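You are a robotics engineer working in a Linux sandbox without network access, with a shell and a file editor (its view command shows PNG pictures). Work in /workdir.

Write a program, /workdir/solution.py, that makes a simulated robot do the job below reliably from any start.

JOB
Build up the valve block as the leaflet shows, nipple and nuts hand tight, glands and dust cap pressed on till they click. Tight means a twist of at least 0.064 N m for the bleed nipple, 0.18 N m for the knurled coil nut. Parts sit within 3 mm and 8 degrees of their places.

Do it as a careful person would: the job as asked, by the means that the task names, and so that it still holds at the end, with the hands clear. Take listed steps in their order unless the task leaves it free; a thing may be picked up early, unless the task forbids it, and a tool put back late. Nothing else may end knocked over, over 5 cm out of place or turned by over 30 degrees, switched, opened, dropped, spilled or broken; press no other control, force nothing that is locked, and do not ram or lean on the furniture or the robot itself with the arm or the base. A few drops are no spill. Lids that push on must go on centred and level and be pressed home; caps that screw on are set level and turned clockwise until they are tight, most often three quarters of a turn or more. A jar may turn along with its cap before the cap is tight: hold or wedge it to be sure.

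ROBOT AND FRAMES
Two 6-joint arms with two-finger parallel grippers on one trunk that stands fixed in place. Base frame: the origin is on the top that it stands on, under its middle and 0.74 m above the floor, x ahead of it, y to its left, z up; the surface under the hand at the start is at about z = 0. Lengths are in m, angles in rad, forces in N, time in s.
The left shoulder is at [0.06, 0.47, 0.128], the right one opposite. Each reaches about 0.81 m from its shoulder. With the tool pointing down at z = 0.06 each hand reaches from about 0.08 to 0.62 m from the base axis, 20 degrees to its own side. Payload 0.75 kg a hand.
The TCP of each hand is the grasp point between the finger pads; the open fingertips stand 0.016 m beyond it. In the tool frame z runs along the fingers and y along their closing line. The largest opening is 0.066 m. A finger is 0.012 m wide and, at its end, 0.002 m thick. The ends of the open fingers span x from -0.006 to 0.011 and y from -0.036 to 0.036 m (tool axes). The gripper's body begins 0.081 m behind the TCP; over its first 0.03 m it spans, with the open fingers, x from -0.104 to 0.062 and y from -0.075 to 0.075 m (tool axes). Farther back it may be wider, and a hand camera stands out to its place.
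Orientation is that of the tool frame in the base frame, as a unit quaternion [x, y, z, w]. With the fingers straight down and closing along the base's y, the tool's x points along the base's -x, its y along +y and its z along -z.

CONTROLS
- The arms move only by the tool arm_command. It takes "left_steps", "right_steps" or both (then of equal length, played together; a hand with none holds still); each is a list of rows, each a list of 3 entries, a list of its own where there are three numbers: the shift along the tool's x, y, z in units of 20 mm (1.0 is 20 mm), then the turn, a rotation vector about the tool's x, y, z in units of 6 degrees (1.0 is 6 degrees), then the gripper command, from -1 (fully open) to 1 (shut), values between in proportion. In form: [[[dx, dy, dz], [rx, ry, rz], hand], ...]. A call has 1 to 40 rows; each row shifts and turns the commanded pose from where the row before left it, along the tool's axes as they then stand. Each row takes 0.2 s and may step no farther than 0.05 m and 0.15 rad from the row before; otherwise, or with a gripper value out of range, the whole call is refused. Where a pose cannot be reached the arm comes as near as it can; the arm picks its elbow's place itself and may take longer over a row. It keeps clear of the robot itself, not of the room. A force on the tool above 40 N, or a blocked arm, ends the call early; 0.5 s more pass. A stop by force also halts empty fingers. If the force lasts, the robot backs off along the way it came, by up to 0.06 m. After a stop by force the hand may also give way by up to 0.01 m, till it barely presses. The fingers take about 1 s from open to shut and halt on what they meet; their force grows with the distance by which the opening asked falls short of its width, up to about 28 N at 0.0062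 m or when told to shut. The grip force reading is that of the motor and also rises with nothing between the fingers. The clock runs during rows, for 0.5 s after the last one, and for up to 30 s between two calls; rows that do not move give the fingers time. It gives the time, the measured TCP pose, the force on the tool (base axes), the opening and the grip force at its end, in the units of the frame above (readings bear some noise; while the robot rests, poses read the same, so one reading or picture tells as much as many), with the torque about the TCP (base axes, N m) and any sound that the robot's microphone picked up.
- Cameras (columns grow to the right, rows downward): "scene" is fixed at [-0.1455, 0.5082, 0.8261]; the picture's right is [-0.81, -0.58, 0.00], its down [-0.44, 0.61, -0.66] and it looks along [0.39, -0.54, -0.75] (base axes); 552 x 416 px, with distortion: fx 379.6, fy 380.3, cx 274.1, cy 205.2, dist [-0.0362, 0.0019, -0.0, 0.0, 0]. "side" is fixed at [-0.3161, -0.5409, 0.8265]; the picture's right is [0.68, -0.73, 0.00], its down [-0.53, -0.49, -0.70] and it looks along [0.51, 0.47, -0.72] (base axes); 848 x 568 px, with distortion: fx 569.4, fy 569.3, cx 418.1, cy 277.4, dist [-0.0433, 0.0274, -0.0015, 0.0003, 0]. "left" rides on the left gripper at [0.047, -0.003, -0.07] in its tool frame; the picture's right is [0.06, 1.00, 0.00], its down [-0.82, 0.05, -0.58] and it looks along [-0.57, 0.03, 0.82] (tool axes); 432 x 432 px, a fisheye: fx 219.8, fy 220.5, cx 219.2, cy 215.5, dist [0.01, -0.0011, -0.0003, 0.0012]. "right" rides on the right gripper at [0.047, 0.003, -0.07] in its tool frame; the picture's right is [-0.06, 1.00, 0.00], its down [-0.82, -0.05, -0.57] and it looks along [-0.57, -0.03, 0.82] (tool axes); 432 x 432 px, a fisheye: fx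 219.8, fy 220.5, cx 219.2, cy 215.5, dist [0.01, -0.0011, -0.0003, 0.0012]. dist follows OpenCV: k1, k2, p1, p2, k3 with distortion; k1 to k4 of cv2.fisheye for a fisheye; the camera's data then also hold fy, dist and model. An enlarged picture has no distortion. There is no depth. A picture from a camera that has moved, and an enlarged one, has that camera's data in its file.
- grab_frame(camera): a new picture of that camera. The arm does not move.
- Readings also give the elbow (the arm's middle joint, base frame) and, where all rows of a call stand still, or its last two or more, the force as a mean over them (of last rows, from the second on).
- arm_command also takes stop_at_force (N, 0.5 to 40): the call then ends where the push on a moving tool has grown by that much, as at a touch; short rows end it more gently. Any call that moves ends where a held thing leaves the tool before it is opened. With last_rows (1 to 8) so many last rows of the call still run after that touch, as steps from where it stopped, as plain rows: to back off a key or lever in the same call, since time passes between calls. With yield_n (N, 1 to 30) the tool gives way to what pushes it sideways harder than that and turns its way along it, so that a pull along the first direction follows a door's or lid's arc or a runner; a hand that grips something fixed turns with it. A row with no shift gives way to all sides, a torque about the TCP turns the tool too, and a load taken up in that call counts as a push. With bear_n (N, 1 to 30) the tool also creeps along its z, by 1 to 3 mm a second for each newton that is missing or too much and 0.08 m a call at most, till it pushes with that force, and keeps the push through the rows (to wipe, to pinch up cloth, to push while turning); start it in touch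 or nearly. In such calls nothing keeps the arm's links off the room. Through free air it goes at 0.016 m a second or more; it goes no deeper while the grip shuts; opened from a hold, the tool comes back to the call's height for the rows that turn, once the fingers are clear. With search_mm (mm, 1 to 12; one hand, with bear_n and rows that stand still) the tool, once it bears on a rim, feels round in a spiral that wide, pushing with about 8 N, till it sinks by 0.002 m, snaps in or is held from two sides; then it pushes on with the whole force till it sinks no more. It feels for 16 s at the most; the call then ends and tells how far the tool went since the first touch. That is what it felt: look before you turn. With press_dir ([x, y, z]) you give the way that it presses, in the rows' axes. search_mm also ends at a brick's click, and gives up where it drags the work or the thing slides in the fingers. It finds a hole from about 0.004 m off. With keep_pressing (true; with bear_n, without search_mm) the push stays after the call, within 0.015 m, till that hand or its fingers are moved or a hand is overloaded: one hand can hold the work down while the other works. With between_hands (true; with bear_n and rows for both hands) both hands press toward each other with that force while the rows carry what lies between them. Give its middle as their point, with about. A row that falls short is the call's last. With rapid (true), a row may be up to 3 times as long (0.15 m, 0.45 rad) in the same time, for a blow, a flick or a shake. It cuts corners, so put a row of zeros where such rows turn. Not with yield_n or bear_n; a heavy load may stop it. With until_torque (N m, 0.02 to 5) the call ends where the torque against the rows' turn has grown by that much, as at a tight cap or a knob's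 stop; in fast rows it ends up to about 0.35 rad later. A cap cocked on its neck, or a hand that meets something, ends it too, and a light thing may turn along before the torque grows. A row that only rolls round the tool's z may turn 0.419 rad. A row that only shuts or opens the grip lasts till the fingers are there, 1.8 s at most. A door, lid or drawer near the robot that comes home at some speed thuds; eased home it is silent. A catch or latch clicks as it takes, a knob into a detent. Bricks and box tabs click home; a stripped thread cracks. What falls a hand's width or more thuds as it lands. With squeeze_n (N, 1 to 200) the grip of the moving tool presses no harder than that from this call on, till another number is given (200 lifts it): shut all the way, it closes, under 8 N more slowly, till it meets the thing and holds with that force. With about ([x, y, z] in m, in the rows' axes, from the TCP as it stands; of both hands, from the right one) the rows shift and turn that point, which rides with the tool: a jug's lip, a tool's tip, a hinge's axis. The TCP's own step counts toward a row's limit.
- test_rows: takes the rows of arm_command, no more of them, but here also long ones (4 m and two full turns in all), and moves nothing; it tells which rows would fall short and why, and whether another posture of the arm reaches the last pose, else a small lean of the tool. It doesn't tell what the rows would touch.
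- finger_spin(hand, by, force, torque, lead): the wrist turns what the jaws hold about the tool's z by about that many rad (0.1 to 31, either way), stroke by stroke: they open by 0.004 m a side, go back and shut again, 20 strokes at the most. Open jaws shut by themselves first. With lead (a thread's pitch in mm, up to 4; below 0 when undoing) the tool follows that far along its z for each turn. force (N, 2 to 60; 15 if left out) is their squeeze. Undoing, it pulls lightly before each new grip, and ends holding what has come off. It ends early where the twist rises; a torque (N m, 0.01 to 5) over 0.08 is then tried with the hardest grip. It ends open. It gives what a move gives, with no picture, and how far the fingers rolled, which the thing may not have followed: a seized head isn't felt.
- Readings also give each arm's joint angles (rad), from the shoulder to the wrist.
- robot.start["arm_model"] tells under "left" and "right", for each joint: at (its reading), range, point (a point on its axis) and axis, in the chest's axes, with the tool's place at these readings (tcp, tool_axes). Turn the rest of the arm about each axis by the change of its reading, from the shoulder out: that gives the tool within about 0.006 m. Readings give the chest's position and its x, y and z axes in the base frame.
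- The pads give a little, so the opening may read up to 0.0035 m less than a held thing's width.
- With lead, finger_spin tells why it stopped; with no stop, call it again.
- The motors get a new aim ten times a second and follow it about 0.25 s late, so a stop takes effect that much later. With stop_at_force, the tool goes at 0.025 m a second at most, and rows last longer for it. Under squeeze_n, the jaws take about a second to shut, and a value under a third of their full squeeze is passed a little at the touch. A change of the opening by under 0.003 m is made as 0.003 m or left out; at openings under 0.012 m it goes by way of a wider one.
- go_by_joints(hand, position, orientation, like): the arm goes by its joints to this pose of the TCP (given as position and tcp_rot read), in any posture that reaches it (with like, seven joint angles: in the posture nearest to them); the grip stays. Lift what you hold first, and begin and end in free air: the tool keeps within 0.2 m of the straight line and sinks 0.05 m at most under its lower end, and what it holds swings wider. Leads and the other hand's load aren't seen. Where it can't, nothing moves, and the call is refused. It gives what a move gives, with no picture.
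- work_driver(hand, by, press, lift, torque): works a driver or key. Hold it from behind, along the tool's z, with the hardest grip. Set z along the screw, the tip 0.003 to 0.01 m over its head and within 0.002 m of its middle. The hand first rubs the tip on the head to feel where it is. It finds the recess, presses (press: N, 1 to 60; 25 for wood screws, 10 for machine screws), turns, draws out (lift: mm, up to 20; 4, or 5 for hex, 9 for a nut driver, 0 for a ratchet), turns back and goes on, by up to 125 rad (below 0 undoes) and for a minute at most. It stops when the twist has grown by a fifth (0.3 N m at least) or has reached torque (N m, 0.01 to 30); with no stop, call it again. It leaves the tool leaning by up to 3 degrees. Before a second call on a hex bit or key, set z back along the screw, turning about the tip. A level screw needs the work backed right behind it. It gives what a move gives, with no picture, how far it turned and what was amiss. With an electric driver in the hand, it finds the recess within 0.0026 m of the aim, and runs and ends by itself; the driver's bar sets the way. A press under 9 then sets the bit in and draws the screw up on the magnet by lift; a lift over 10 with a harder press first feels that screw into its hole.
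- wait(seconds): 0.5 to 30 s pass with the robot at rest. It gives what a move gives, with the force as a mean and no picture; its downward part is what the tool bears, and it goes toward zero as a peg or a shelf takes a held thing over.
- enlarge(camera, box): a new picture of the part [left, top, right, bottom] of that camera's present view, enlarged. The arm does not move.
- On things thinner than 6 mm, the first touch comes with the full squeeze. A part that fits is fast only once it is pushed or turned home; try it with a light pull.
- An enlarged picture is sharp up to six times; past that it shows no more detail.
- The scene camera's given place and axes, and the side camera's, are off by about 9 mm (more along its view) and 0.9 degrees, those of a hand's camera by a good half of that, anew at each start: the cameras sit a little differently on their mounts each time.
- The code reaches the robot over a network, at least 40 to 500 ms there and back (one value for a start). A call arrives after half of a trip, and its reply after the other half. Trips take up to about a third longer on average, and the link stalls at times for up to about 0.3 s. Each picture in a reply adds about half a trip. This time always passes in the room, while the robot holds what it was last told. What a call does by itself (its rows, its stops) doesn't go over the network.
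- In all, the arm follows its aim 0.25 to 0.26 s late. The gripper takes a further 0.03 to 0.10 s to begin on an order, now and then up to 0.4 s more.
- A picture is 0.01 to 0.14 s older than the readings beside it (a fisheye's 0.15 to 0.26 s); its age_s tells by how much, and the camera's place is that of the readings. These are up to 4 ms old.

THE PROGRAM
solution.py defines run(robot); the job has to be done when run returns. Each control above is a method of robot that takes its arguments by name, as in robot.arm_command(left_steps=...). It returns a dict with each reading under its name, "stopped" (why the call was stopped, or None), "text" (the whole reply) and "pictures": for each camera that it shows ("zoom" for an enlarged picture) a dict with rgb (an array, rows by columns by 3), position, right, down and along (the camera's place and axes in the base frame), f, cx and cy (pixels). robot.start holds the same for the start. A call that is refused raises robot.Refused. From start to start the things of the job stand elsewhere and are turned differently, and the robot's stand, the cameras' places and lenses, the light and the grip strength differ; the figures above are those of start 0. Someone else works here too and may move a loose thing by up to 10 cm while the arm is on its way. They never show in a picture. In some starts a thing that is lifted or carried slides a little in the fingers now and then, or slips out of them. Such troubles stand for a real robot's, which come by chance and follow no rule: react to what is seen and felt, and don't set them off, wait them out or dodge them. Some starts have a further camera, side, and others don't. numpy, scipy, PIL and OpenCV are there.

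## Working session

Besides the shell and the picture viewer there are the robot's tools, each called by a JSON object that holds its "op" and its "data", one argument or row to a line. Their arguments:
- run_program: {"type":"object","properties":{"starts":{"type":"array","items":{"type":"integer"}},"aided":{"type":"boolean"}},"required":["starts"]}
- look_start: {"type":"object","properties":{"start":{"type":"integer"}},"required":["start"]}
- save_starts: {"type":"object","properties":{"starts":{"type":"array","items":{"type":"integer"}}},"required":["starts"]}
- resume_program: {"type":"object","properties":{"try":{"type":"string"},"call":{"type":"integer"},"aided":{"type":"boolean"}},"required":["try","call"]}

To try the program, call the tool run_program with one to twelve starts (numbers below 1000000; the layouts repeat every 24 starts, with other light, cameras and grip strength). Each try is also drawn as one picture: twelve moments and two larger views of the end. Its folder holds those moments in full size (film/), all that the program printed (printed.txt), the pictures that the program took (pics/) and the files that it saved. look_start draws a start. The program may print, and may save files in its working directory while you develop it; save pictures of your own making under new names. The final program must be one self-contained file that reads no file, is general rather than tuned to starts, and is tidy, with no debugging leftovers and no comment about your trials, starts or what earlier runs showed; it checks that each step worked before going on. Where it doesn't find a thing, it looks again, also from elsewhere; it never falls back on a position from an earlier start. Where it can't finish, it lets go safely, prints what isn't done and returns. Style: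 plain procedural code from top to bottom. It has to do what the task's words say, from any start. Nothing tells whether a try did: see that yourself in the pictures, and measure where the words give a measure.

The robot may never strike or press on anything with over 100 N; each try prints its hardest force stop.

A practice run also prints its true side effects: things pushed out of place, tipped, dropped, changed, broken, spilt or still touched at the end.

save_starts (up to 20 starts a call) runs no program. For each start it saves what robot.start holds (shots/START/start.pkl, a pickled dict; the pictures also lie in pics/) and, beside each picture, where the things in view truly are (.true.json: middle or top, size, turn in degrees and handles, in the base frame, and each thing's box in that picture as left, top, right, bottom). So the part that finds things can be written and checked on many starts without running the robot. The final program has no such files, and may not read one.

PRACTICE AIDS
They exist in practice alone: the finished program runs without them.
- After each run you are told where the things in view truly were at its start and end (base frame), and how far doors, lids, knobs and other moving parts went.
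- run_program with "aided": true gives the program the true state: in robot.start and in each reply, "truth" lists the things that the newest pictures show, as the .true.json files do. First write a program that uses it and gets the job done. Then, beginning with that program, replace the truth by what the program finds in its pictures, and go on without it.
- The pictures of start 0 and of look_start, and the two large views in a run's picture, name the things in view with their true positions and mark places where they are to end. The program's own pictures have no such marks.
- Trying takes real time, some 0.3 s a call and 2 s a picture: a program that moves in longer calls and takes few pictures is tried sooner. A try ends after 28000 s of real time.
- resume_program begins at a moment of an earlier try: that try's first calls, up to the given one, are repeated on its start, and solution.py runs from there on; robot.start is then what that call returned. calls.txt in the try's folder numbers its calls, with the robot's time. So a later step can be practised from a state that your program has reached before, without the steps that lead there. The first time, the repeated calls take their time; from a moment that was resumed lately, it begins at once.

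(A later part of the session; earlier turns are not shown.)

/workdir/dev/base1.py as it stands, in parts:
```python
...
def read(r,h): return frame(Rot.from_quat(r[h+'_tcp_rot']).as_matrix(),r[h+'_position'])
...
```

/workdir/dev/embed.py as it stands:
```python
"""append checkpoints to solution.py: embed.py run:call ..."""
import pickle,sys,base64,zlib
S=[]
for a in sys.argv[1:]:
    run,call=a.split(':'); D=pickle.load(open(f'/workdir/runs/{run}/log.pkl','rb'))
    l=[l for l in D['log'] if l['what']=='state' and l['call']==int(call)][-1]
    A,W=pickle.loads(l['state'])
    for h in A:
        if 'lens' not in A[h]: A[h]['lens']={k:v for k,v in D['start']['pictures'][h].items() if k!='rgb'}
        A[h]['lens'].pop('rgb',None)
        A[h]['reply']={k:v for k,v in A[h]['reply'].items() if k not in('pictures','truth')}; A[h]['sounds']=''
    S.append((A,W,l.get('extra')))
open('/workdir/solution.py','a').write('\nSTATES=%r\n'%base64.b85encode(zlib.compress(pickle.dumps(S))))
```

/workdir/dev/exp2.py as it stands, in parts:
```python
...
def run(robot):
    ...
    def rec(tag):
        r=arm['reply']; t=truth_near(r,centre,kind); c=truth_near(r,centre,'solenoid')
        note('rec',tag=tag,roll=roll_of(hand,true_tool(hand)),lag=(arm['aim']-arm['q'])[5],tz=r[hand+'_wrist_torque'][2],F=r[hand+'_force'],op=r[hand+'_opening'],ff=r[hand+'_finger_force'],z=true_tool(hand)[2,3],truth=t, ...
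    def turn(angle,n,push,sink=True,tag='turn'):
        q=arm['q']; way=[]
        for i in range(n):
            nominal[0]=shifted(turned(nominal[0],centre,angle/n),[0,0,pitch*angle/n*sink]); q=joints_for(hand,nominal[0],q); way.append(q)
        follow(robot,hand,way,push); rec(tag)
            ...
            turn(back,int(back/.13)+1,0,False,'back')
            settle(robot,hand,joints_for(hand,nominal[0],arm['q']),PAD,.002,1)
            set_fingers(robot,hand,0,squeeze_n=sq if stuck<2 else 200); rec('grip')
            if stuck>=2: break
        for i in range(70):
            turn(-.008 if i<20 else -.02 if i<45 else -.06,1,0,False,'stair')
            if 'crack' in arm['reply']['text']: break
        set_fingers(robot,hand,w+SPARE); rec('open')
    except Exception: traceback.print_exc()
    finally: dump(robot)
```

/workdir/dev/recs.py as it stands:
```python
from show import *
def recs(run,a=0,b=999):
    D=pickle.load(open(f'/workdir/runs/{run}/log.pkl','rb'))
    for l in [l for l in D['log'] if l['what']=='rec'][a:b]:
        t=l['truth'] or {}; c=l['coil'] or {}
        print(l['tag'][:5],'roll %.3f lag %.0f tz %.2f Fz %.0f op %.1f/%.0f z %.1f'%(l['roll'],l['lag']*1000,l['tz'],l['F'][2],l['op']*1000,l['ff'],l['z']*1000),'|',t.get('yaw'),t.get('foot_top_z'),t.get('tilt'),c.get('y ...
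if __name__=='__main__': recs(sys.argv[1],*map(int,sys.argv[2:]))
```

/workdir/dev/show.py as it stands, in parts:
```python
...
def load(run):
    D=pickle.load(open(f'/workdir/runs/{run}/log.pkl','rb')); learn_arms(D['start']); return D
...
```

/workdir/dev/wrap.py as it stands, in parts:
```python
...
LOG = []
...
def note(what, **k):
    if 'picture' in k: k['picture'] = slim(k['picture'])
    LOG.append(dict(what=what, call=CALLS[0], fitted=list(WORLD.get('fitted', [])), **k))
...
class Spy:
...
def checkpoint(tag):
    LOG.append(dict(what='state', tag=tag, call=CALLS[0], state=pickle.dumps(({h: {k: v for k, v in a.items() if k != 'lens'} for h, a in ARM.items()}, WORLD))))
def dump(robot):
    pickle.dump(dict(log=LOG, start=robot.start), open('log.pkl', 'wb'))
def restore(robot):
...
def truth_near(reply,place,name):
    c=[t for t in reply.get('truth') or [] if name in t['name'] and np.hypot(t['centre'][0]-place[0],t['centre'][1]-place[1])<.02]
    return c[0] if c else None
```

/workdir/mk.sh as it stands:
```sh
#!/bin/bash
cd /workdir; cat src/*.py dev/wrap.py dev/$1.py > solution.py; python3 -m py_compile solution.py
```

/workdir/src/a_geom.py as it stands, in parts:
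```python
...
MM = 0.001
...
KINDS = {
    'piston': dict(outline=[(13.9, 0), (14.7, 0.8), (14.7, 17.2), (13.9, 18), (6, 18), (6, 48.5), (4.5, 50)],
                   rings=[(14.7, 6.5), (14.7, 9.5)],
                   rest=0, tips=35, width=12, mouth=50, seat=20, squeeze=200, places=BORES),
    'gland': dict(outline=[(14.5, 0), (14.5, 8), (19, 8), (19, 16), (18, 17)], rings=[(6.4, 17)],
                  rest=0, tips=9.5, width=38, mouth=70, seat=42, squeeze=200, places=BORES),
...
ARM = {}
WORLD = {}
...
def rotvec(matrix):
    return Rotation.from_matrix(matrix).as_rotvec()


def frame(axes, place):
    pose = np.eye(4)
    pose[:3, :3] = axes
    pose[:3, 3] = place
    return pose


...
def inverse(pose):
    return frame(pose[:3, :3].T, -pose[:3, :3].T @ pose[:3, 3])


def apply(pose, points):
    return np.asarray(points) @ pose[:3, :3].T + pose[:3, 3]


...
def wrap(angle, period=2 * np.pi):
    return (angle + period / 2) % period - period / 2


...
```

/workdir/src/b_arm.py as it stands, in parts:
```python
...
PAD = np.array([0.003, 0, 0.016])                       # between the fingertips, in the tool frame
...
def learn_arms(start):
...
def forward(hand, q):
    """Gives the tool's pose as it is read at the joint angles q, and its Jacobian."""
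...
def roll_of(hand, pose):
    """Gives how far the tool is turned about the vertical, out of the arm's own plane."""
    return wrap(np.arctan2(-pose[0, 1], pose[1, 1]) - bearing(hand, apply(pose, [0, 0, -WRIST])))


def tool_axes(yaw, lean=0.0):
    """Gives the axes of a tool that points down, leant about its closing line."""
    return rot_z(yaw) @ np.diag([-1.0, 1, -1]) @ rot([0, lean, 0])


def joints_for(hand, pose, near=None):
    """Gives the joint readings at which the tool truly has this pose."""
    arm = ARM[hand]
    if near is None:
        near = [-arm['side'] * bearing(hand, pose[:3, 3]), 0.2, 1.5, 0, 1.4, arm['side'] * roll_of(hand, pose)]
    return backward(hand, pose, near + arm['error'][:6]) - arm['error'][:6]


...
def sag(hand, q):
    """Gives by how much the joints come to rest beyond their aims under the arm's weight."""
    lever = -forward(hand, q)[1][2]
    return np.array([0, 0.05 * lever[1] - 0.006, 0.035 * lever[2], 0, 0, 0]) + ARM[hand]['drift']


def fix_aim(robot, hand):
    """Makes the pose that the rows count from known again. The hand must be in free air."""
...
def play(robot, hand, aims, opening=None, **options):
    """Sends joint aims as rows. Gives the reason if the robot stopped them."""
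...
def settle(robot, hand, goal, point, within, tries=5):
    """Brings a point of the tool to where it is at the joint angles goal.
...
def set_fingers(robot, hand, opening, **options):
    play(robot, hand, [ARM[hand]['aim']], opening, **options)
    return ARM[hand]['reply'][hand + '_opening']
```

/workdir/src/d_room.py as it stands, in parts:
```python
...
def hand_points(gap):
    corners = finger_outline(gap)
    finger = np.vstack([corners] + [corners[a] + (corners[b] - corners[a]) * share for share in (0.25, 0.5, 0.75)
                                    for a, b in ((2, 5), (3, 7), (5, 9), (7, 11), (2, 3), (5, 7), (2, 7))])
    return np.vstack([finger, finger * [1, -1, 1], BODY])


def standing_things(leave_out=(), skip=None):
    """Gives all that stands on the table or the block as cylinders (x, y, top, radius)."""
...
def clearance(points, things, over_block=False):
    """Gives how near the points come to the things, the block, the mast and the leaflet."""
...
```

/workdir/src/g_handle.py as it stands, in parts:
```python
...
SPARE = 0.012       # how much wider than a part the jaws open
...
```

```bash
cd /workdir && python3 dev/recs.py 010_start6 | awk 'NR<45 || NR%2==0' | cut -c1-130
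```

```text
grip roll 1.400 lag -1 tz 0.00 Fz 9 op 13.4/7 z 76.9 | -30.0 [0.047, 0.079] 0  
turn roll 0.882 lag -8 tz 0.02 Fz 0 op 13.4/8 z 76.6 | -60.0 [0.047, 0.079] 0  
turn roll 0.365 lag -10 tz 0.04 Fz -2 op 13.4/7 z 76.7 | -89.0 [0.047, 0.079] 0  
turn roll -0.156 lag -7 tz 0.10 Fz 0 op 13.4/7 z 76.4 | -119.0 [0.047, 0.079] 0  
turn roll -0.668 lag -14 tz 0.07 Fz 1 op 13.4/8 z 76.4 | -148.0 [0.047, 0.079] 0  
turn roll -1.186 lag -13 tz 0.01 Fz 8 op 13.7/7 z 75.8 | -177.0 [0.047, 0.079] 0  
open roll -1.183 lag -3 tz -0.03 Fz -2 op 25.5/0 z 75.7 | -177.0 [0.047, 0.079] 0  
back roll 1.941 lag 3 tz 0.04 Fz -2 op 25.5/0 z 74.9 | -177.0 [0.047, 0.079] 0  
grip roll 1.941 lag 3 tz -0.02 Fz 0 op 12.9/33 z 75.0 | -178.0 [0.047, 0.079] 0  
stair roll 1.940 lag -10 tz 0.07 Fz -5 op 12.9/33 z 75.0 | -178.0 [0.047, 0.079] 0  
stair roll 1.933 lag -11 tz 0.01 Fz -0 op 12.9/33 z 75.1 | -179.0 [0.047, 0.079] 0  
stair roll 1.920 lag -6 tz 0.01 Fz 2 op 12.9/33 z 75.1 | -180.0 [0.047, 0.079] 0  
stair roll 1.917 lag -11 tz -0.03 Fz 0 op 12.9/33 z 75.1 | -180.0 [0.047, 0.079] 0  
stair roll 1.906 lag -8 tz 0.07 Fz -4 op 12.9/33 z 75.0 | 179.0 [0.047, 0.079] 0  
stair roll 1.894 lag -4 tz 0.04 Fz -3 op 12.9/33 z 75.0 | 179.0 [0.047, 0.079] 0  
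stair roll 1.894 lag -12 tz 0.02 Fz -1 op 12.9/33 z 75.1 | 179.0 [0.047, 0.079] 0  
stair roll 1.883 lag -8 tz 0.04 Fz -1 op 12.9/33 z 75.1 | 178.0 [0.047, 0.079] 0  
stair roll 1.870 lag -4 tz -0.01 Fz 1 op 12.9/33 z 75.1 | 177.0 [0.047, 0.079] 0  
stair roll 1.870 lag -12 tz 0.08 Fz -5 op 12.9/34 z 75.0 | 177.0 [0.047, 0.079] 0  
stair roll 1.858 lag -8 tz -0.02 Fz 2 op 12.9/33 z 75.1 | 177.0 [0.047, 0.079] 0  
stair roll 1.846 lag -3 tz 0.02 Fz 0 op 12.9/33 z 75.1 | 176.0 [0.047, 0.079] 0  
stair roll 1.845 lag -11 tz 0.04 Fz -0 op 12.9/33 z 75.1 | 176.0 [0.047, 0.079] 0  
stair roll 1.833 lag -7 tz 0.02 Fz -3 op 12.9/33 z 75.1 | 175.0 [0.047, 0.079] 0  
stair roll 1.826 lag -8 tz 0.07 Fz -1 op 12.9/33 z 75.1 | 175.0 [0.047, 0.079] 0  
stair roll 1.821 lag -11 tz 0.04 Fz -2 op 12.9/33 z 75.2 | 175.0 [0.047, 0.079] 0  
stair roll 1.809 lag -7 tz 0.03 Fz -2 op 12.9/33 z 75.2 | 174.0 [0.047, 0.079] 0  
stair roll 1.807 lag -13 tz 0.02 Fz -1 op 12.9/33 z 75.1 | 174.0 [0.047, 0.079] 0  
stair roll 1.796 lag -9 tz 0.06 Fz -3 op 12.9/33 z 75.2 | 173.0 [0.047, 0.079] 0  
stair roll 1.786 lag -8 tz 0.04 Fz -0 op 12.9/33 z 75.1 | 172.0 [0.047, 0.079] 0  
stair roll 1.765 lag -7 tz 0.03 Fz -2 op 12.9/33 z 75.1 | 171.0 [0.047, 0.079] 0  
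stair roll 1.746 lag -8 tz 0.04 Fz 1 op 12.9/33 z 75.1 | 170.0 [0.047, 0.079] 0  
stair roll 1.724 lag -6 tz 0.03 Fz -0 op 12.9/33 z 75.1 | 169.0 [0.047, 0.079] 0  
stair roll 1.706 lag -8 tz 0.01 Fz 0 op 12.9/33 z 75.2 | 168.0 [0.047, 0.079] 0  
stair roll 1.681 lag -4 tz 0.03 Fz 0 op 12.9/33 z 75.1 | 167.0 [0.047, 0.079] 0  
stair roll 1.671 lag -14 tz 0.09 Fz -5 op 12.9/33 z 75.1 | 166.0 [0.047, 0.079] 0  
stair roll 1.643 lag -6 tz 0.02 Fz -0 op 12.9/33 z 75.1 | 164.0 [0.047, 0.079] 0  
stair roll 1.626 lag -8 tz 0.05 Fz -5 op 12.9/33 z 75.1 | 163.0 [0.047, 0.079] 0  
stair roll 1.610 lag -13 tz 0.05 Fz -5 op 12.9/33 z 75.2 | 162.0 [0.047, 0.079] 0  
stair roll 1.586 lag -8 tz -0.02 Fz 1 op 12.9/33 z 75.1 | 161.0 [0.047, 0.079] 0  
stair roll 1.571 lag -14 tz 0.08 Fz -2 op 12.9/33 z 75.1 | 160.0 [0.047, 0.079] 0  
stair roll 1.549 lag -12 tz 0.07 Fz -5 op 12.9/33 z 75.2 | 159.0 [0.047, 0.079] 0  
stair roll 1.525 lag -7 tz -0.01 Fz -0 op 12.9/33 z 75.1 | 158.0 [0.047, 0.079] 0  
stair roll 1.507 lag -10 tz 0.02 Fz -0 op 12.9/33 z 75.2 | 156.0 [0.047, 0.079] 0  
stair roll 1.485 lag -8 tz 0.01 Fz 0 op 12.9/33 z 75.1 | 155.0 [0.047, 0.079] 0  
stair roll 1.449 lag -12 tz 0.08 Fz -5 op 12.9/33 z 75.2 | 153.0 [0.047, 0.079] 0  
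stair roll 1.407 lag -11 tz 0.04 Fz -1 op 12.9/33 z 75.2 | 151.0 [0.047, 0.079] 0  
stair roll 1.372 lag -15 tz 0.07 Fz -1 op 12.9/33 z 75.2 | 149.0 [0.047, 0.079] 0  
stair roll 1.327 lag -11 tz 0.08 Fz -4 op 12.9/33 z 75.3 | 146.0 [0.047, 0.079] 0  
stair roll 1.293 lag -16 tz 0.07 Fz -1 op 12.9/34 z 75.2 | 144.0 [0.047, 0.079] 0  
stair roll 1.167 lag -10 tz 0.08 Fz -4 op 12.9/33 z 75.2 | 137.0 [0.047, 0.079] 0  
stair roll 1.051 lag -15 tz 0.07 Fz -2 op 12.9/33 z 75.1 | 130.0 [0.047, 0.079] 0  
stair roll 0.928 lag -12 tz 0.08 Fz -5 op 12.9/33 z 75.2 | 123.0 [0.047, 0.079] 0  
stair roll 0.809 lag -14 tz 0.03 Fz -0 op 12.9/34 z 75.1 | 117.0 [0.047, 0.079] 0  
stair roll 0.688 lag -12 tz 0.03 Fz -6 op 12.9/34 z 75.3 | 110.0 [0.047, 0.079] 0  
stair roll 0.565 lag -9 tz 0.03 Fz 0 op 12.9/33 z 75.2 | 103.0 [0.047, 0.079] 0  
stair roll 0.446 lag -9 tz 0.00 Fz 0 op 12.9/33 z 75.3 | 96.0 [0.047, 0.079] 0  
stair roll 0.327 lag -10 tz 0.03 Fz -2 op 12.9/33 z 75.2 | 89.0 [0.047, 0.079] 0  
stair roll 0.202 lag -5 tz 0.05 Fz -4 op 12.9/34 z 75.0 | 82.0 [0.047, 0.079] 0  
stair roll 0.085 lag -8 tz 0.02 Fz 0 op 12.9/33 z 75.1 | 75.0 [0.046, 0.079] 0  
stair roll -0.034 lag -8 tz 0.00 Fz 0 op 12.9/33 z 75.2 | 68.0 [0.046, 0.078] 0  
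stair roll -0.151 lag -11 tz -0.01 Fz 0 op 12.9/33 z 75.2 | 61.0 [0.046, 0.078] 0  
open roll -0.217 lag -6 tz -0.03 Fz -1 op 25.8/0 z 75.3 | 58.0 [0.046, 0.078] 0  
```

```bash
cd /workdir && python3 - <<'E'
s=open('dev/exp2.py').read()
a=s.index("        w=KINDS"); b=s.index("    except Exception")
s=s[:a]+'''        w=KINDS[kind]['width']*MM; z0=nominal[0][2,3]; total=0; fine=0
        set_fingers(robot,hand,0,squeeze_n=200); rec('grip')
        for stroke in range(14):
            while roll_of(hand,nominal[0])>-1.6 and fine<60:
                step=.03 if fine else .26
                turn(-step,1 if fine else 2,1,tag='fine' if fine else 'turn'); total+=step
                if fine or abs((arm['aim']-arm['q'])[5])>.019: fine+=1
                if 'crack' in arm['reply']['text']: fine=max(fine,55)
            play(robot,hand,[arm['q']-sag(hand,arm['q'])]); set_fingers(robot,hand,w+SPARE); rec('open')
            if fine>=60: break
            t=truth_near(arm['reply'],centre,kind); nominal[0][2,3]=z0-.0473+t['foot_top_z'][0]+.001
            back=np.pi/3*int((2.7-roll_of(hand,nominal[0]))/(np.pi/3))
            turn(back,int(back/.13)+1,0,False,'back')
            settle(robot,hand,joints_for(hand,nominal[0],arm['q']),PAD,.002,1)
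            set_fingers(robot,hand,0); rec('grip'); checkpoint('stroke')
'''+s[b:]
open('dev/exp2.py','w').write(s)
E
./mk.sh exp2 && python3 dev/embed.py 008_start6:87
```

```text
(no output)
```

{"op": "resume_program", "data": {
  "try": "008_start6",
  "call": 87,
  "aided": true
}}

```text
start 6: the program ran to its end; ended at 507 s after 247 calls; force stops 0; side effects: none; picture: runs/011_start6/film.png
truly, at the start (base frame, m): piston middle [-0.002, 0.152, 0.025], turned -97.0 degrees; piston middle [0.065, 0.208, 0.025], turned -110.0 degrees; valve plunger middle [0.325, 0.195, 0.035], turned -89.0 degrees; coil seal middle [0.335, -0.148, 0.033], turned -99.0 degrees; solenoid coil middle [0.116, -0.145, 0.02], turned -126.0 degrees; valve plunger middle [0.326, 0.155, 0.035], turned -89.0 degrees; coil seal middle [0.327, -0.204, 0.033], turned -99.0 degrees; solenoid coil middle [0.204, -0.202, 0.02], turned -99.0 degrees; valve plunger middle [0.326, 0.115, 0.035], turned -89.0 degrees; coil seal middle [0.319, -0.259, 0.033], turned -99.0 degrees; solenoid coil middle [0.196, -0.28, 0.02], turned -89.0 degrees; piston gland middle [0.24, 0.137, 0.009], turned -56.0 degrees; piston gland middle [0.15, 0.163, 0.009], turned -60.0 degrees; bleed nipple middle [0.327, 0.075, 0.037], turned -89.0 degrees; dust cap middle [-0.003, 0.295, 0.008], turned -86.0 degrees; knurled coil nut middle [0.06, -0.06, 0.011], turned -75.0 degrees
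truly, at the end (base frame, m): piston middle [-0.002, 0.152, 0.025], turned -97.0 degrees; piston middle [0.065, 0.208, 0.025], turned -110.0 degrees; coil seal middle [0.335, -0.148, 0.033], turned -99.0 degrees; solenoid coil middle [0.116, -0.145, 0.02], turned -126.0 degrees; coil seal middle [0.327, -0.204, 0.033], turned -99.0 degrees; solenoid coil middle [0.204, -0.202, 0.02], turned -99.0 degrees; coil seal middle [0.319, -0.259, 0.033], turned -99.0 degrees; solenoid coil middle [0.196, -0.28, 0.02], turned -89.0 degrees; piston gland middle [0.24, 0.137, 0.009], turned -56.0 degrees; piston gland middle [0.15, 0.163, 0.009], turned -60.0 degrees; bleed nipple middle [0.15, -0.071, 0.057], turned -45.0 degrees; dust cap middle [-0.003, 0.295, 0.008], turned -86.0 degrees; knurled coil nut middle [0.06, -0.06, 0.011], turned -75.0 degrees; knurled coil nut middle [0.014, -0.13, 0.011], turned -57.0 degrees; knurled coil nut middle [0.047, -0.293, 0.011], turned -117.0 degrees; seal board middle [0.327, -0.204, 0.019], turned -99.0 degrees
```

```bash
cd /workdir && cat runs/011_start6/printed.txt; python3 dev/recs.py 011_start6 > /tmp/o.txt; wc -l /tmp/o.txt; grep -E "^(grip)" /tmp/o.txt | cut -c1-100; grep -B10 -A45 -m1 "^fine" /tmp/o.txt | cut -c1-130
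```

```text
234 /tmp/o.txt
grip roll 1.397 lag 2 tz 0.00 Fz 6 op 12.9/33 z 77.1 | -30.0 [0.047, 0.079] 1  
grip roll 2.470 lag 3 tz -0.03 Fz 1 op 12.9/33 z 77.6 | 152.0 [0.047, 0.079] 0  
grip roll 2.502 lag -0 tz -0.01 Fz -3 op 12.9/33 z 76.1 | -86.0 [0.046, 0.078] 0  
grip roll 2.531 lag -0 tz 0.03 Fz 0 op 12.9/33 z 76.2 | 35.0 [0.045, 0.077] 0  
grip roll 2.563 lag -4 tz 0.03 Fz -2 op 12.9/33 z 76.9 | 157.0 [0.045, 0.077] 0  
grip roll 2.592 lag -4 tz -0.01 Fz -2 op 12.9/33 z 76.4 | -81.0 [0.044, 0.076] 0  
grip roll 2.364 lag -8 tz 0.00 Fz -1 op 12.9/33 z 75.1 | 26.0 [0.043, 0.075] 0  
grip roll 2.386 lag -2 tz 0.01 Fz -1 op 12.9/33 z 74.9 | 147.0 [0.043, 0.075] 0  
grip roll 2.413 lag -0 tz 0.03 Fz -2 op 12.9/33 z 73.6 | -91.0 [0.042, 0.074] 0  
grip roll 2.447 lag -7 tz 0.02 Fz -1 op 12.9/33 z 76.5 | 30.0 [0.041, 0.073] 0  
turn roll -1.472 lag -17 tz 0.09 Fz -1 op 12.9/33 z 72.9 | 46.0 [0.041, 0.073] 0  
turn roll -1.737 lag -12 tz 0.07 Fz 2 op 12.9/34 z 72.9 | 30.0 [0.041, 0.073] 0  
open roll -1.737 lag -1 tz 0.06 Fz -3 op 25.8/0 z 76.1 | 31.0 [0.041, 0.073] 0  
back roll 2.442 lag -0 tz 0.00 Fz -2 op 25.8/0 z 73.3 | 31.0 [0.041, 0.073] 0  
grip roll 2.447 lag -7 tz 0.02 Fz -1 op 12.9/33 z 76.5 | 30.0 [0.041, 0.073] 0  
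turn roll 2.182 lag -9 tz 0.01 Fz 8 op 12.9/33 z 76.1 | 15.0 [0.041, 0.073] 0  
turn roll 1.924 lag -12 tz 0.04 Fz 6 op 12.9/33 z 76.1 | 0.0 [0.041, 0.073] 0  
turn roll 1.656 lag -4 tz 0.00 Fz 3 op 12.9/33 z 75.8 | -15.0 [0.041, 0.073] 0  
turn roll 1.407 lag -16 tz 0.08 Fz 2 op 12.9/33 z 75.8 | -30.0 [0.041, 0.073] 0  
turn roll 1.150 lag -20 tz 0.07 Fz 6 op 12.9/33 z 75.7 | -44.0 [0.041, 0.073] 0  
fine roll 1.129 lag -29 tz 0.21 Fz 2 op 12.9/33 z 75.6 | -45.0 [0.041, 0.073] 0  
fine roll 1.110 lag -40 tz 0.27 Fz 4 op 12.9/33 z 75.6 | -45.0 [0.041, 0.073] 0  
fine roll 1.085 lag -45 tz 0.35 Fz 4 op 12.9/33 z 75.6 | -45.0 [0.041, 0.073] 0  
fine roll 1.066 lag -56 tz 0.36 Fz 8 op 13.2/33 z 75.6 | -45.0 [0.041, 0.073] 0  
fine roll 1.024 lag -44 tz 0.33 Fz 4 op 13.2/33 z 75.5 | -45.0 [0.041, 0.073] 0  
fine roll 1.002 lag -52 tz 0.37 Fz 2 op 13.4/33 z 75.5 | -45.0 [0.041, 0.073] 0  
fine roll 0.960 lag -40 tz 0.31 Fz 13 op 13.7/33 z 75.4 | -45.0 [0.041, 0.073] 0  
fine roll 0.935 lag -45 tz 0.32 Fz 3 op 13.7/32 z 75.4 | -45.0 [0.041, 0.073] 0  
fine roll 0.902 lag -42 tz 0.33 Fz 6 op 14.0/33 z 75.4 | -45.0 [0.041, 0.073] 0  
fine roll 0.866 lag -36 tz 0.22 Fz 9 op 14.0/33 z 75.6 | -45.0 [0.041, 0.073] 0  
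fine roll 0.838 lag -38 tz 0.27 Fz 2 op 14.3/33 z 75.6 | -45.0 [0.041, 0.073] 0  
fine roll 0.804 lag -34 tz 0.27 Fz 4 op 14.3/34 z 75.6 | -45.0 [0.041, 0.073] 0  
fine roll 0.775 lag -35 tz 0.28 Fz 1 op 14.3/33 z 75.6 | -45.0 [0.041, 0.073] 0  
fine roll 0.740 lag -31 tz 0.18 Fz 10 op 14.3/33 z 75.6 | -45.0 [0.041, 0.073] 0  
fine roll 0.708 lag -29 tz 0.19 Fz 10 op 14.6/33 z 75.6 | -45.0 [0.041, 0.073] 0  
fine roll 0.681 lag -31 tz 0.20 Fz 4 op 14.6/33 z 75.5 | -45.0 [0.041, 0.073] 0  
fine roll 0.651 lag -31 tz 0.18 Fz 2 op 14.6/33 z 75.5 | -45.0 [0.041, 0.073] 0  
fine roll 0.611 lag -21 tz 0.06 Fz 9 op 14.6/33 z 75.2 | -45.0 [0.041, 0.073] 0  
fine roll 0.585 lag -25 tz 0.17 Fz 1 op 14.6/33 z 75.2 | -45.0 [0.041, 0.073] 0  
fine roll 0.548 lag -18 tz 0.09 Fz 10 op 14.6/32 z 75.2 | -45.0 [0.041, 0.073] 0  
fine roll 0.518 lag -18 tz 0.12 Fz 1 op 14.6/33 z 75.0 | -45.0 [0.041, 0.073] 0  
fine roll 0.487 lag -17 tz 0.03 Fz 11 op 14.3/33 z 75.1 | -45.0 [0.041, 0.073] 0  
fine roll 0.457 lag -17 tz 0.07 Fz 3 op 14.3/32 z 75.1 | -45.0 [0.041, 0.073] 0  
fine roll 0.420 lag -10 tz 0.08 Fz 2 op 14.3/33 z 75.0 | -45.0 [0.041, 0.073] 0  
fine roll 0.384 lag -4 tz -0.02 Fz 11 op 14.0/33 z 75.0 | -45.0 [0.041, 0.073] 0  
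fine roll 0.363 lag -13 tz 0.05 Fz 2 op 14.0/33 z 75.0 | -45.0 [0.041, 0.073] 0  
fine roll 0.326 lag -6 tz -0.04 Fz 11 op 14.0/33 z 74.8 | -45.0 [0.041, 0.073] 0  
fine roll 0.298 lag -8 tz -0.04 Fz 3 op 13.7/33 z 74.8 | -45.0 [0.041, 0.073] 0  
fine roll 0.263 lag -3 tz -0.07 Fz 9 op 13.4/33 z 74.8 | -45.0 [0.041, 0.073] 0  
fine roll 0.232 lag -2 tz 0.01 Fz 2 op 13.4/33 z 74.8 | -45.0 [0.041, 0.073] 0  
fine roll 0.202 lag -2 tz -0.11 Fz 4 op 13.2/33 z 74.7 | -45.0 [0.041, 0.073] 0  
fine roll 0.170 lag 1 tz -0.13 Fz 6 op 13.2/33 z 74.7 | -45.0 [0.041, 0.073] 0  
fine roll 0.143 lag -3 tz -0.08 Fz 4 op 12.9/33 z 74.6 | -45.0 [0.041, 0.073] 0  
fine roll 0.121 lag -10 tz 0.06 Fz 2 op 12.9/33 z 74.6 | -45.0 [0.041, 0.073] 0  
fine roll 0.099 lag -19 tz 0.11 Fz 1 op 12.9/33 z 74.6 | -45.0 [0.041, 0.073] 0  
fine roll 0.079 lag -28 tz 0.16 Fz 10 op 12.9/34 z 74.6 | -45.0 [0.041, 0.073] 0  
fine roll 0.058 lag -37 tz 0.31 Fz 10 op 12.9/33 z 74.6 | -45.0 [0.041, 0.073] 0  
fine roll 0.041 lag -50 tz 0.35 Fz 6 op 12.9/33 z 74.5 | -45.0 [0.041, 0.073] 0  
fine roll 0.012 lag -52 tz 0.42 Fz 2 op 13.2/33 z 74.5 | -45.0 [0.041, 0.073] 0  
fine roll -0.019 lag -50 tz 0.36 Fz 0 op 13.2/34 z 74.5 | -45.0 [0.041, 0.073] 0  
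fine roll -0.050 lag -48 tz 0.39 Fz 0 op 13.4/34 z 74.6 | -45.0 [0.041, 0.073] 0  
fine roll -0.083 lag -45 tz 0.39 Fz 1 op 13.7/33 z 74.6 | -45.0 [0.041, 0.073] 0  
fine roll -0.116 lag -42 tz 0.34 Fz 1 op 13.7/33 z 74.6 | -45.0 [0.041, 0.073] 0  
fine roll -0.141 lag -47 tz 0.33 Fz 2 op 14.0/33 z 74.5 | -45.0 [0.041, 0.073] 0  
fine roll -0.175 lag -43 tz 0.26 Fz 10 op 14.0/32 z 74.5 | -45.0 [0.041, 0.073] 0  
fine roll -0.207 lag -41 tz 0.25 Fz 9 op 14.3/33 z 74.3 | -45.0 [0.041, 0.073] 0  
```

```bash
cd /workdir
cat > dev/exp3.py <<'E'
import re
def run(robot):
    robot=Spy(robot); learn_arms(robot.start); hand='left'; arm=ARM[hand]; fix_aim(robot,hand); home=forward(hand,arm['aim'])[0]
    def test(poses):
        rows=[]; last=home
        for p in poses:
            s=inverse(last)@p; rows.append([(s[:3,3]/.02).tolist(),(rotvec(s[:3,:3])/np.radians(6)).tolist(),0.]); last=p
        try: r=robot.test_rows(left_steps=rows)
        except robot.Refused as e: print(e); return
        LOG.pop(); note('test',poses=poses,text=r['text'],keys={k:v for k,v in r.items() if k not in('text','pictures')})
    try:
        for z in (.02,.05,.09):
            for b in (-2.2,-1.57,-.8):
                for roll in np.radians(np.arange(-150,151,30)):
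                    test([frame(tool_axes(b+roll),np.r_[arm['shoulder'][:2]+r*np.array([np.cos(b),np.sin(b)]),z]) for r in np.arange(.28,.09,-.01)])
        for z in (.02,.07,.13):
            for b in (-.4,.3,1.,1.57):
                for roll in np.radians(np.arange(-150,151,30)):
                    test([frame(tool_axes(-1.5+roll),[r*np.cos(b),r*np.sin(b),z]) for r in np.arange(.2,.04,-.01)])
    except Exception: traceback.print_exc()
    finally: dump(robot)
E
./mk.sh exp3
```

```text
(no output)
```

{"op": "run_program", "data": {
  "starts": [0],
  "aided": true
}}

```text
start 0: the program ran to its end; ended at 13 s after 232 calls; force stops 0; side effects: none; picture: runs/012_start0/film.png
truly, at the start (base frame, m): piston middle [0.083, 0.174, 0.025], turned -103.0 degrees; piston middle [0.069, 0.245, 0.025], turned -79.0 degrees; valve plunger middle [0.283, 0.318, 0.035], turned -111.0 degrees; coil seal middle [0.295, -0.215, 0.033], turned -83.0 degrees; solenoid coil middle [0.255, -0.061, 0.02], turned -88.0 degrees; valve plunger middle [0.269, 0.281, 0.035], turned -111.0 degrees; coil seal middle [0.302, -0.27, 0.033], turned -83.0 degrees; solenoid coil middle [0.199, -0.264, 0.02], turned -93.0 degrees; valve plunger middle [0.254, 0.243, 0.035], turned -111.0 degrees; coil seal middle [0.308, -0.326, 0.033], turned -83.0 degrees; solenoid coil middle [0.14, -0.347, 0.02], turned -58.0 degrees; piston gland middle [0.115, 0.108, 0.009], turned -82.0 degrees; piston gland middle [0.141, 0.284, 0.009], turned -67.0 degrees; bleed nipple middle [0.24, 0.206, 0.037], turned -111.0 degrees; dust cap middle [0.076, 0.287, 0.008], turned -119.0 degrees; knurled coil nut middle [0.128, -0.256, 0.011], turned -117.0 degrees
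truly, at the end (base frame, m): piston middle [0.083, 0.174, 0.025], turned -103.0 degrees; piston middle [0.069, 0.245, 0.025], turned -79.0 degrees; valve plunger middle [0.283, 0.318, 0.035], turned -111.0 degrees; coil seal middle [0.295, -0.215, 0.033], turned -83.0 degrees; solenoid coil middle [0.255, -0.061, 0.02], turned -88.0 degrees; valve plunger middle [0.269, 0.281, 0.035], turned -111.0 degrees; coil seal middle [0.302, -0.27, 0.033], turned -83.0 degrees; solenoid coil middle [0.199, -0.264, 0.02], turned -93.0 degrees; valve plunger middle [0.254, 0.243, 0.035], turned -111.0 degrees; coil seal middle [0.308, -0.326, 0.033], turned -83.0 degrees; solenoid coil middle [0.14, -0.347, 0.02], turned -58.0 degrees; piston gland middle [0.115, 0.108, 0.009], turned -82.0 degrees; piston gland middle [0.141, 0.284, 0.009], turned -67.0 degrees; bleed nipple middle [0.24, 0.206, 0.037], turned -111.0 degrees; dust cap middle [0.076, 0.287, 0.008], turned -119.0 degrees; knurled coil nut middle [0.128, -0.256, 0.011], turned -117.0 degrees
```

```bash
cd /workdir && ls runs | tail -1; python3 - <<'E'
import pickle,glob
D=pickle.load(open(sorted(glob.glob('runs/*/log.pkl'))[-1],'rb'))
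T=[l for l in D['log'] if l['what']=='test']
print(len(T)); 
for i in (0,5,104,150): print(T[i]['text'][:900]); print(str(T[i]['keys'])[:200])
E
```

```text
012_start0
231
left hand would fall short: row 1, 2, 3, 4, 5, 6, 7, 8, 9, 10, 11, 12, 13, 14, 15, 16, 17, 18, 19, 20 (row 1: joint 6 at its end (1 is at the shoulder); short by 0.115 m and 0.332 rad; no clear posture reaches the last pose from here)
{'stopped': None, 'left hand would fall short': 'row 1, 2, 3, 4, 5, 6, 7, 8, 9, 10, 11, 12, 13, 14, 15, 16, 17, 18, 19, 20 (row 1: joint 6 at its end (1 is at the shoulder); short by 0.115 m and 0.332
left hand would fall short: row 15, 16, 17, 18, 19, 20 (row 15: the arm would meet the robot's body; short by 0.011 m and 0.0 rad; no clear posture reaches the last pose from here)
{'stopped': None, 'left hand would fall short': "row 15, 16, 17, 18, 19, 20 (row 15: the arm would meet the robot's body; short by 0.011 m and 0.0 rad; no clear posture reaches the last pose from here
left hand would fall short: row 11, 12, 13, 14, 15, 16 (row 11: the arm would meet the robot's body; short by 0.008 m and 0.0 rad; no clear posture reaches the last pose from here)
{'stopped': None, 'left hand would fall short': "row 11, 12, 13, 14, 15, 16 (row 11: the arm would meet the robot's body; short by 0.008 m and 0.0 rad; no clear posture reaches the last pose from here
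left hand would fall short: row 15, 16 (row 15: the arm would meet the robot's body; short by 0.005 m and 0.0 rad; no clear posture reaches the last pose from here; it does with the tool turned by [0.122, 0.227, 0.0] rad about the base axes)
{'stopped': None, 'left hand would fall short': "row 15, 16 (row 15: the arm would meet the robot's body; short by 0.005 m and 0.0 rad; no clear posture reaches the last pose from here; it does with t
```

```bash
cd /workdir && cat > t29.py <<'E'
from dev.show import *
D=load('012_start0'); WORLD.update(parts=[],racks=[],fitted=[])
T=[l for l in D['log'] if l['what']=='test']
things=standing_things(); pts=hand_points(.033)
for g in range(0,len(T),11):
    out=[]
    for l in T[g:g+11]:
        m=re.search(r'short: row (\d+).*\(row \d+: (.{8})',l['text'])
        if not m: out.append('   --   '); continue
        i=int(m.group(1))-1; p=l['poses'][i]; c=ARM['left']['shoulder'][:2] if g<99 else np.zeros(2)
        out.append('%3.0f%s%+4.0f'%(np.linalg.norm(p[:2,3]-c)*1000,' ' if m.group(2).startswith('the arm') else 'j',clearance(apply(p,pts),things)*1000))
    p=T[g]['poses'][0]; c=ARM['left']['shoulder'][:2] if g<99 else np.zeros(2)
    print('z%.2f b%+.1f'%(p[2,3],np.arctan2(*(p[:2,3]-c)[::-1])),'|'.join(out))
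print(set(re.sub(r'[\d.,\[\]-]+','',l['text'])[-150:].strip()[-110:] for l in T if 'fall short' not in l['text']))
E
python3 t29.py
```

```text
z0.02 b-2.2 280j +88|280j +96|280j+100|280j +96|150  +19|140  +22|150  +19|170  +28|170  +28|170  +26|150   +1
z0.02 b-1.6 280j +82|280j +74|160  +21|170  +28|150  +19|130  +12|140  +10|160  +19|160  +21|170  +26|150   +1
z0.02 b-0.8 280j +88|170  +26|170  +28|170  +28|150  +19|130  +12|160  +27|180  +34|170  +28|170  +26|150   +1
z0.05 b-2.2 280j+118|280j+102|280j+102|280j+102|150  +26|130  +12|150  +26|170  +34|160  +30|170  +37|150   +1
z0.05 b-1.6 280j +82|280j +77|160  +30|160  +27|150  +26|120   +2|130  +12|160  +27|160  +30|160  +27|150   +1
z0.05 b-0.8 280j+118|170  +37|160  +30|160  +27|140  +18|120   +2|150  +26|170  +34|170  +38|170  +37|140   -7
z0.09 b-2.2 280j+157|280j+158|280j+156|280j+142|130  +12|110   -8|130  +12|150  +17|150  +20|140   +7|130  +18
z0.09 b-1.6 280j +93|280j +85|140  +10|140   +7|130  +12|110   -8|120   +2|140   +7|140  +10|140   +7|130  +18
z0.09 b-0.8 280j+271|150  +17|150  +20|140   +7|130  +12|110   -8|140  +22|150  +17|150  +20|140   +7|120  +18
z0.02 b-0.4 200j +63|200j +58| 90  -12|100   -8|100   -8|100   -8| 80  -12| 80  -19| 70  -24|100   -8|100   -8
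z0.02 b+0.3 200j +73|200j +73|110  -22|110  -18| 90   -2|100   -8|100   -9| 90   +2| 80  -21| 80  -22| 90   -2
z0.02 b+1.0 200j +73|200j +77|100   -4|110  -15|120  -13| 80   -0|100   -9|100   -8|100   -4| 70  -24| 80  -19
z0.02 b+1.6 200j +91|200j +74|100   -8|100   -7|120  -15|130   -6| 80   -4|100   -9|100   -8|100   -7| 70  -25
z0.07 b-0.4 200j +69|200j +58| 80  -16| 70   -5| 80   -9| 80  -13| 50  -12| 60  -21|   --   | 70   -5| 80   -9
z0.07 b+0.3 200j +84|200j +84|100  -15| 90  -15| 60   -9| 80  -10| 80  -13| 60   -6| 50  -26|   --   | 60   -9
z0.07 b+1.0 200j +84|200j +88| 70   -4|110  -14|100  -21| 50  -20| 80  -16| 80  -17| 70   -3| 60  -25| 50  -26
z0.07 b+1.6 200j +91|200j +85| 90  -16| 70  -21|120  -16|110  -22| 70  -17| 90  -15| 90  -16| 70   -7| 70  -24
z0.13 b-0.4 200j+111|200j +98| 70  -19|   --   | 60  -11| 50  -22|   --   |   --   |   --   |   --   | 60  -11
z0.13 b+0.3 200j+116|200j+119| 80  -15| 60  -12|   --   | 50  -18| 50  -21|   --   |   --   |   --   |   --   
z0.13 b+1.0 200j+110|200j+111| 50  -18| 90  -17|   --   | 50  -19| 60  -18| 60  -17|   --   | 50  -19|   --   
z0.13 b+1.6 200j+102|200j +94| 70  -14| 80  -22|120   -9| 50  -11| 70  -23| 80  -15| 70  -14| 60  -20| 60  -24
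{'every row is in reach'}
```

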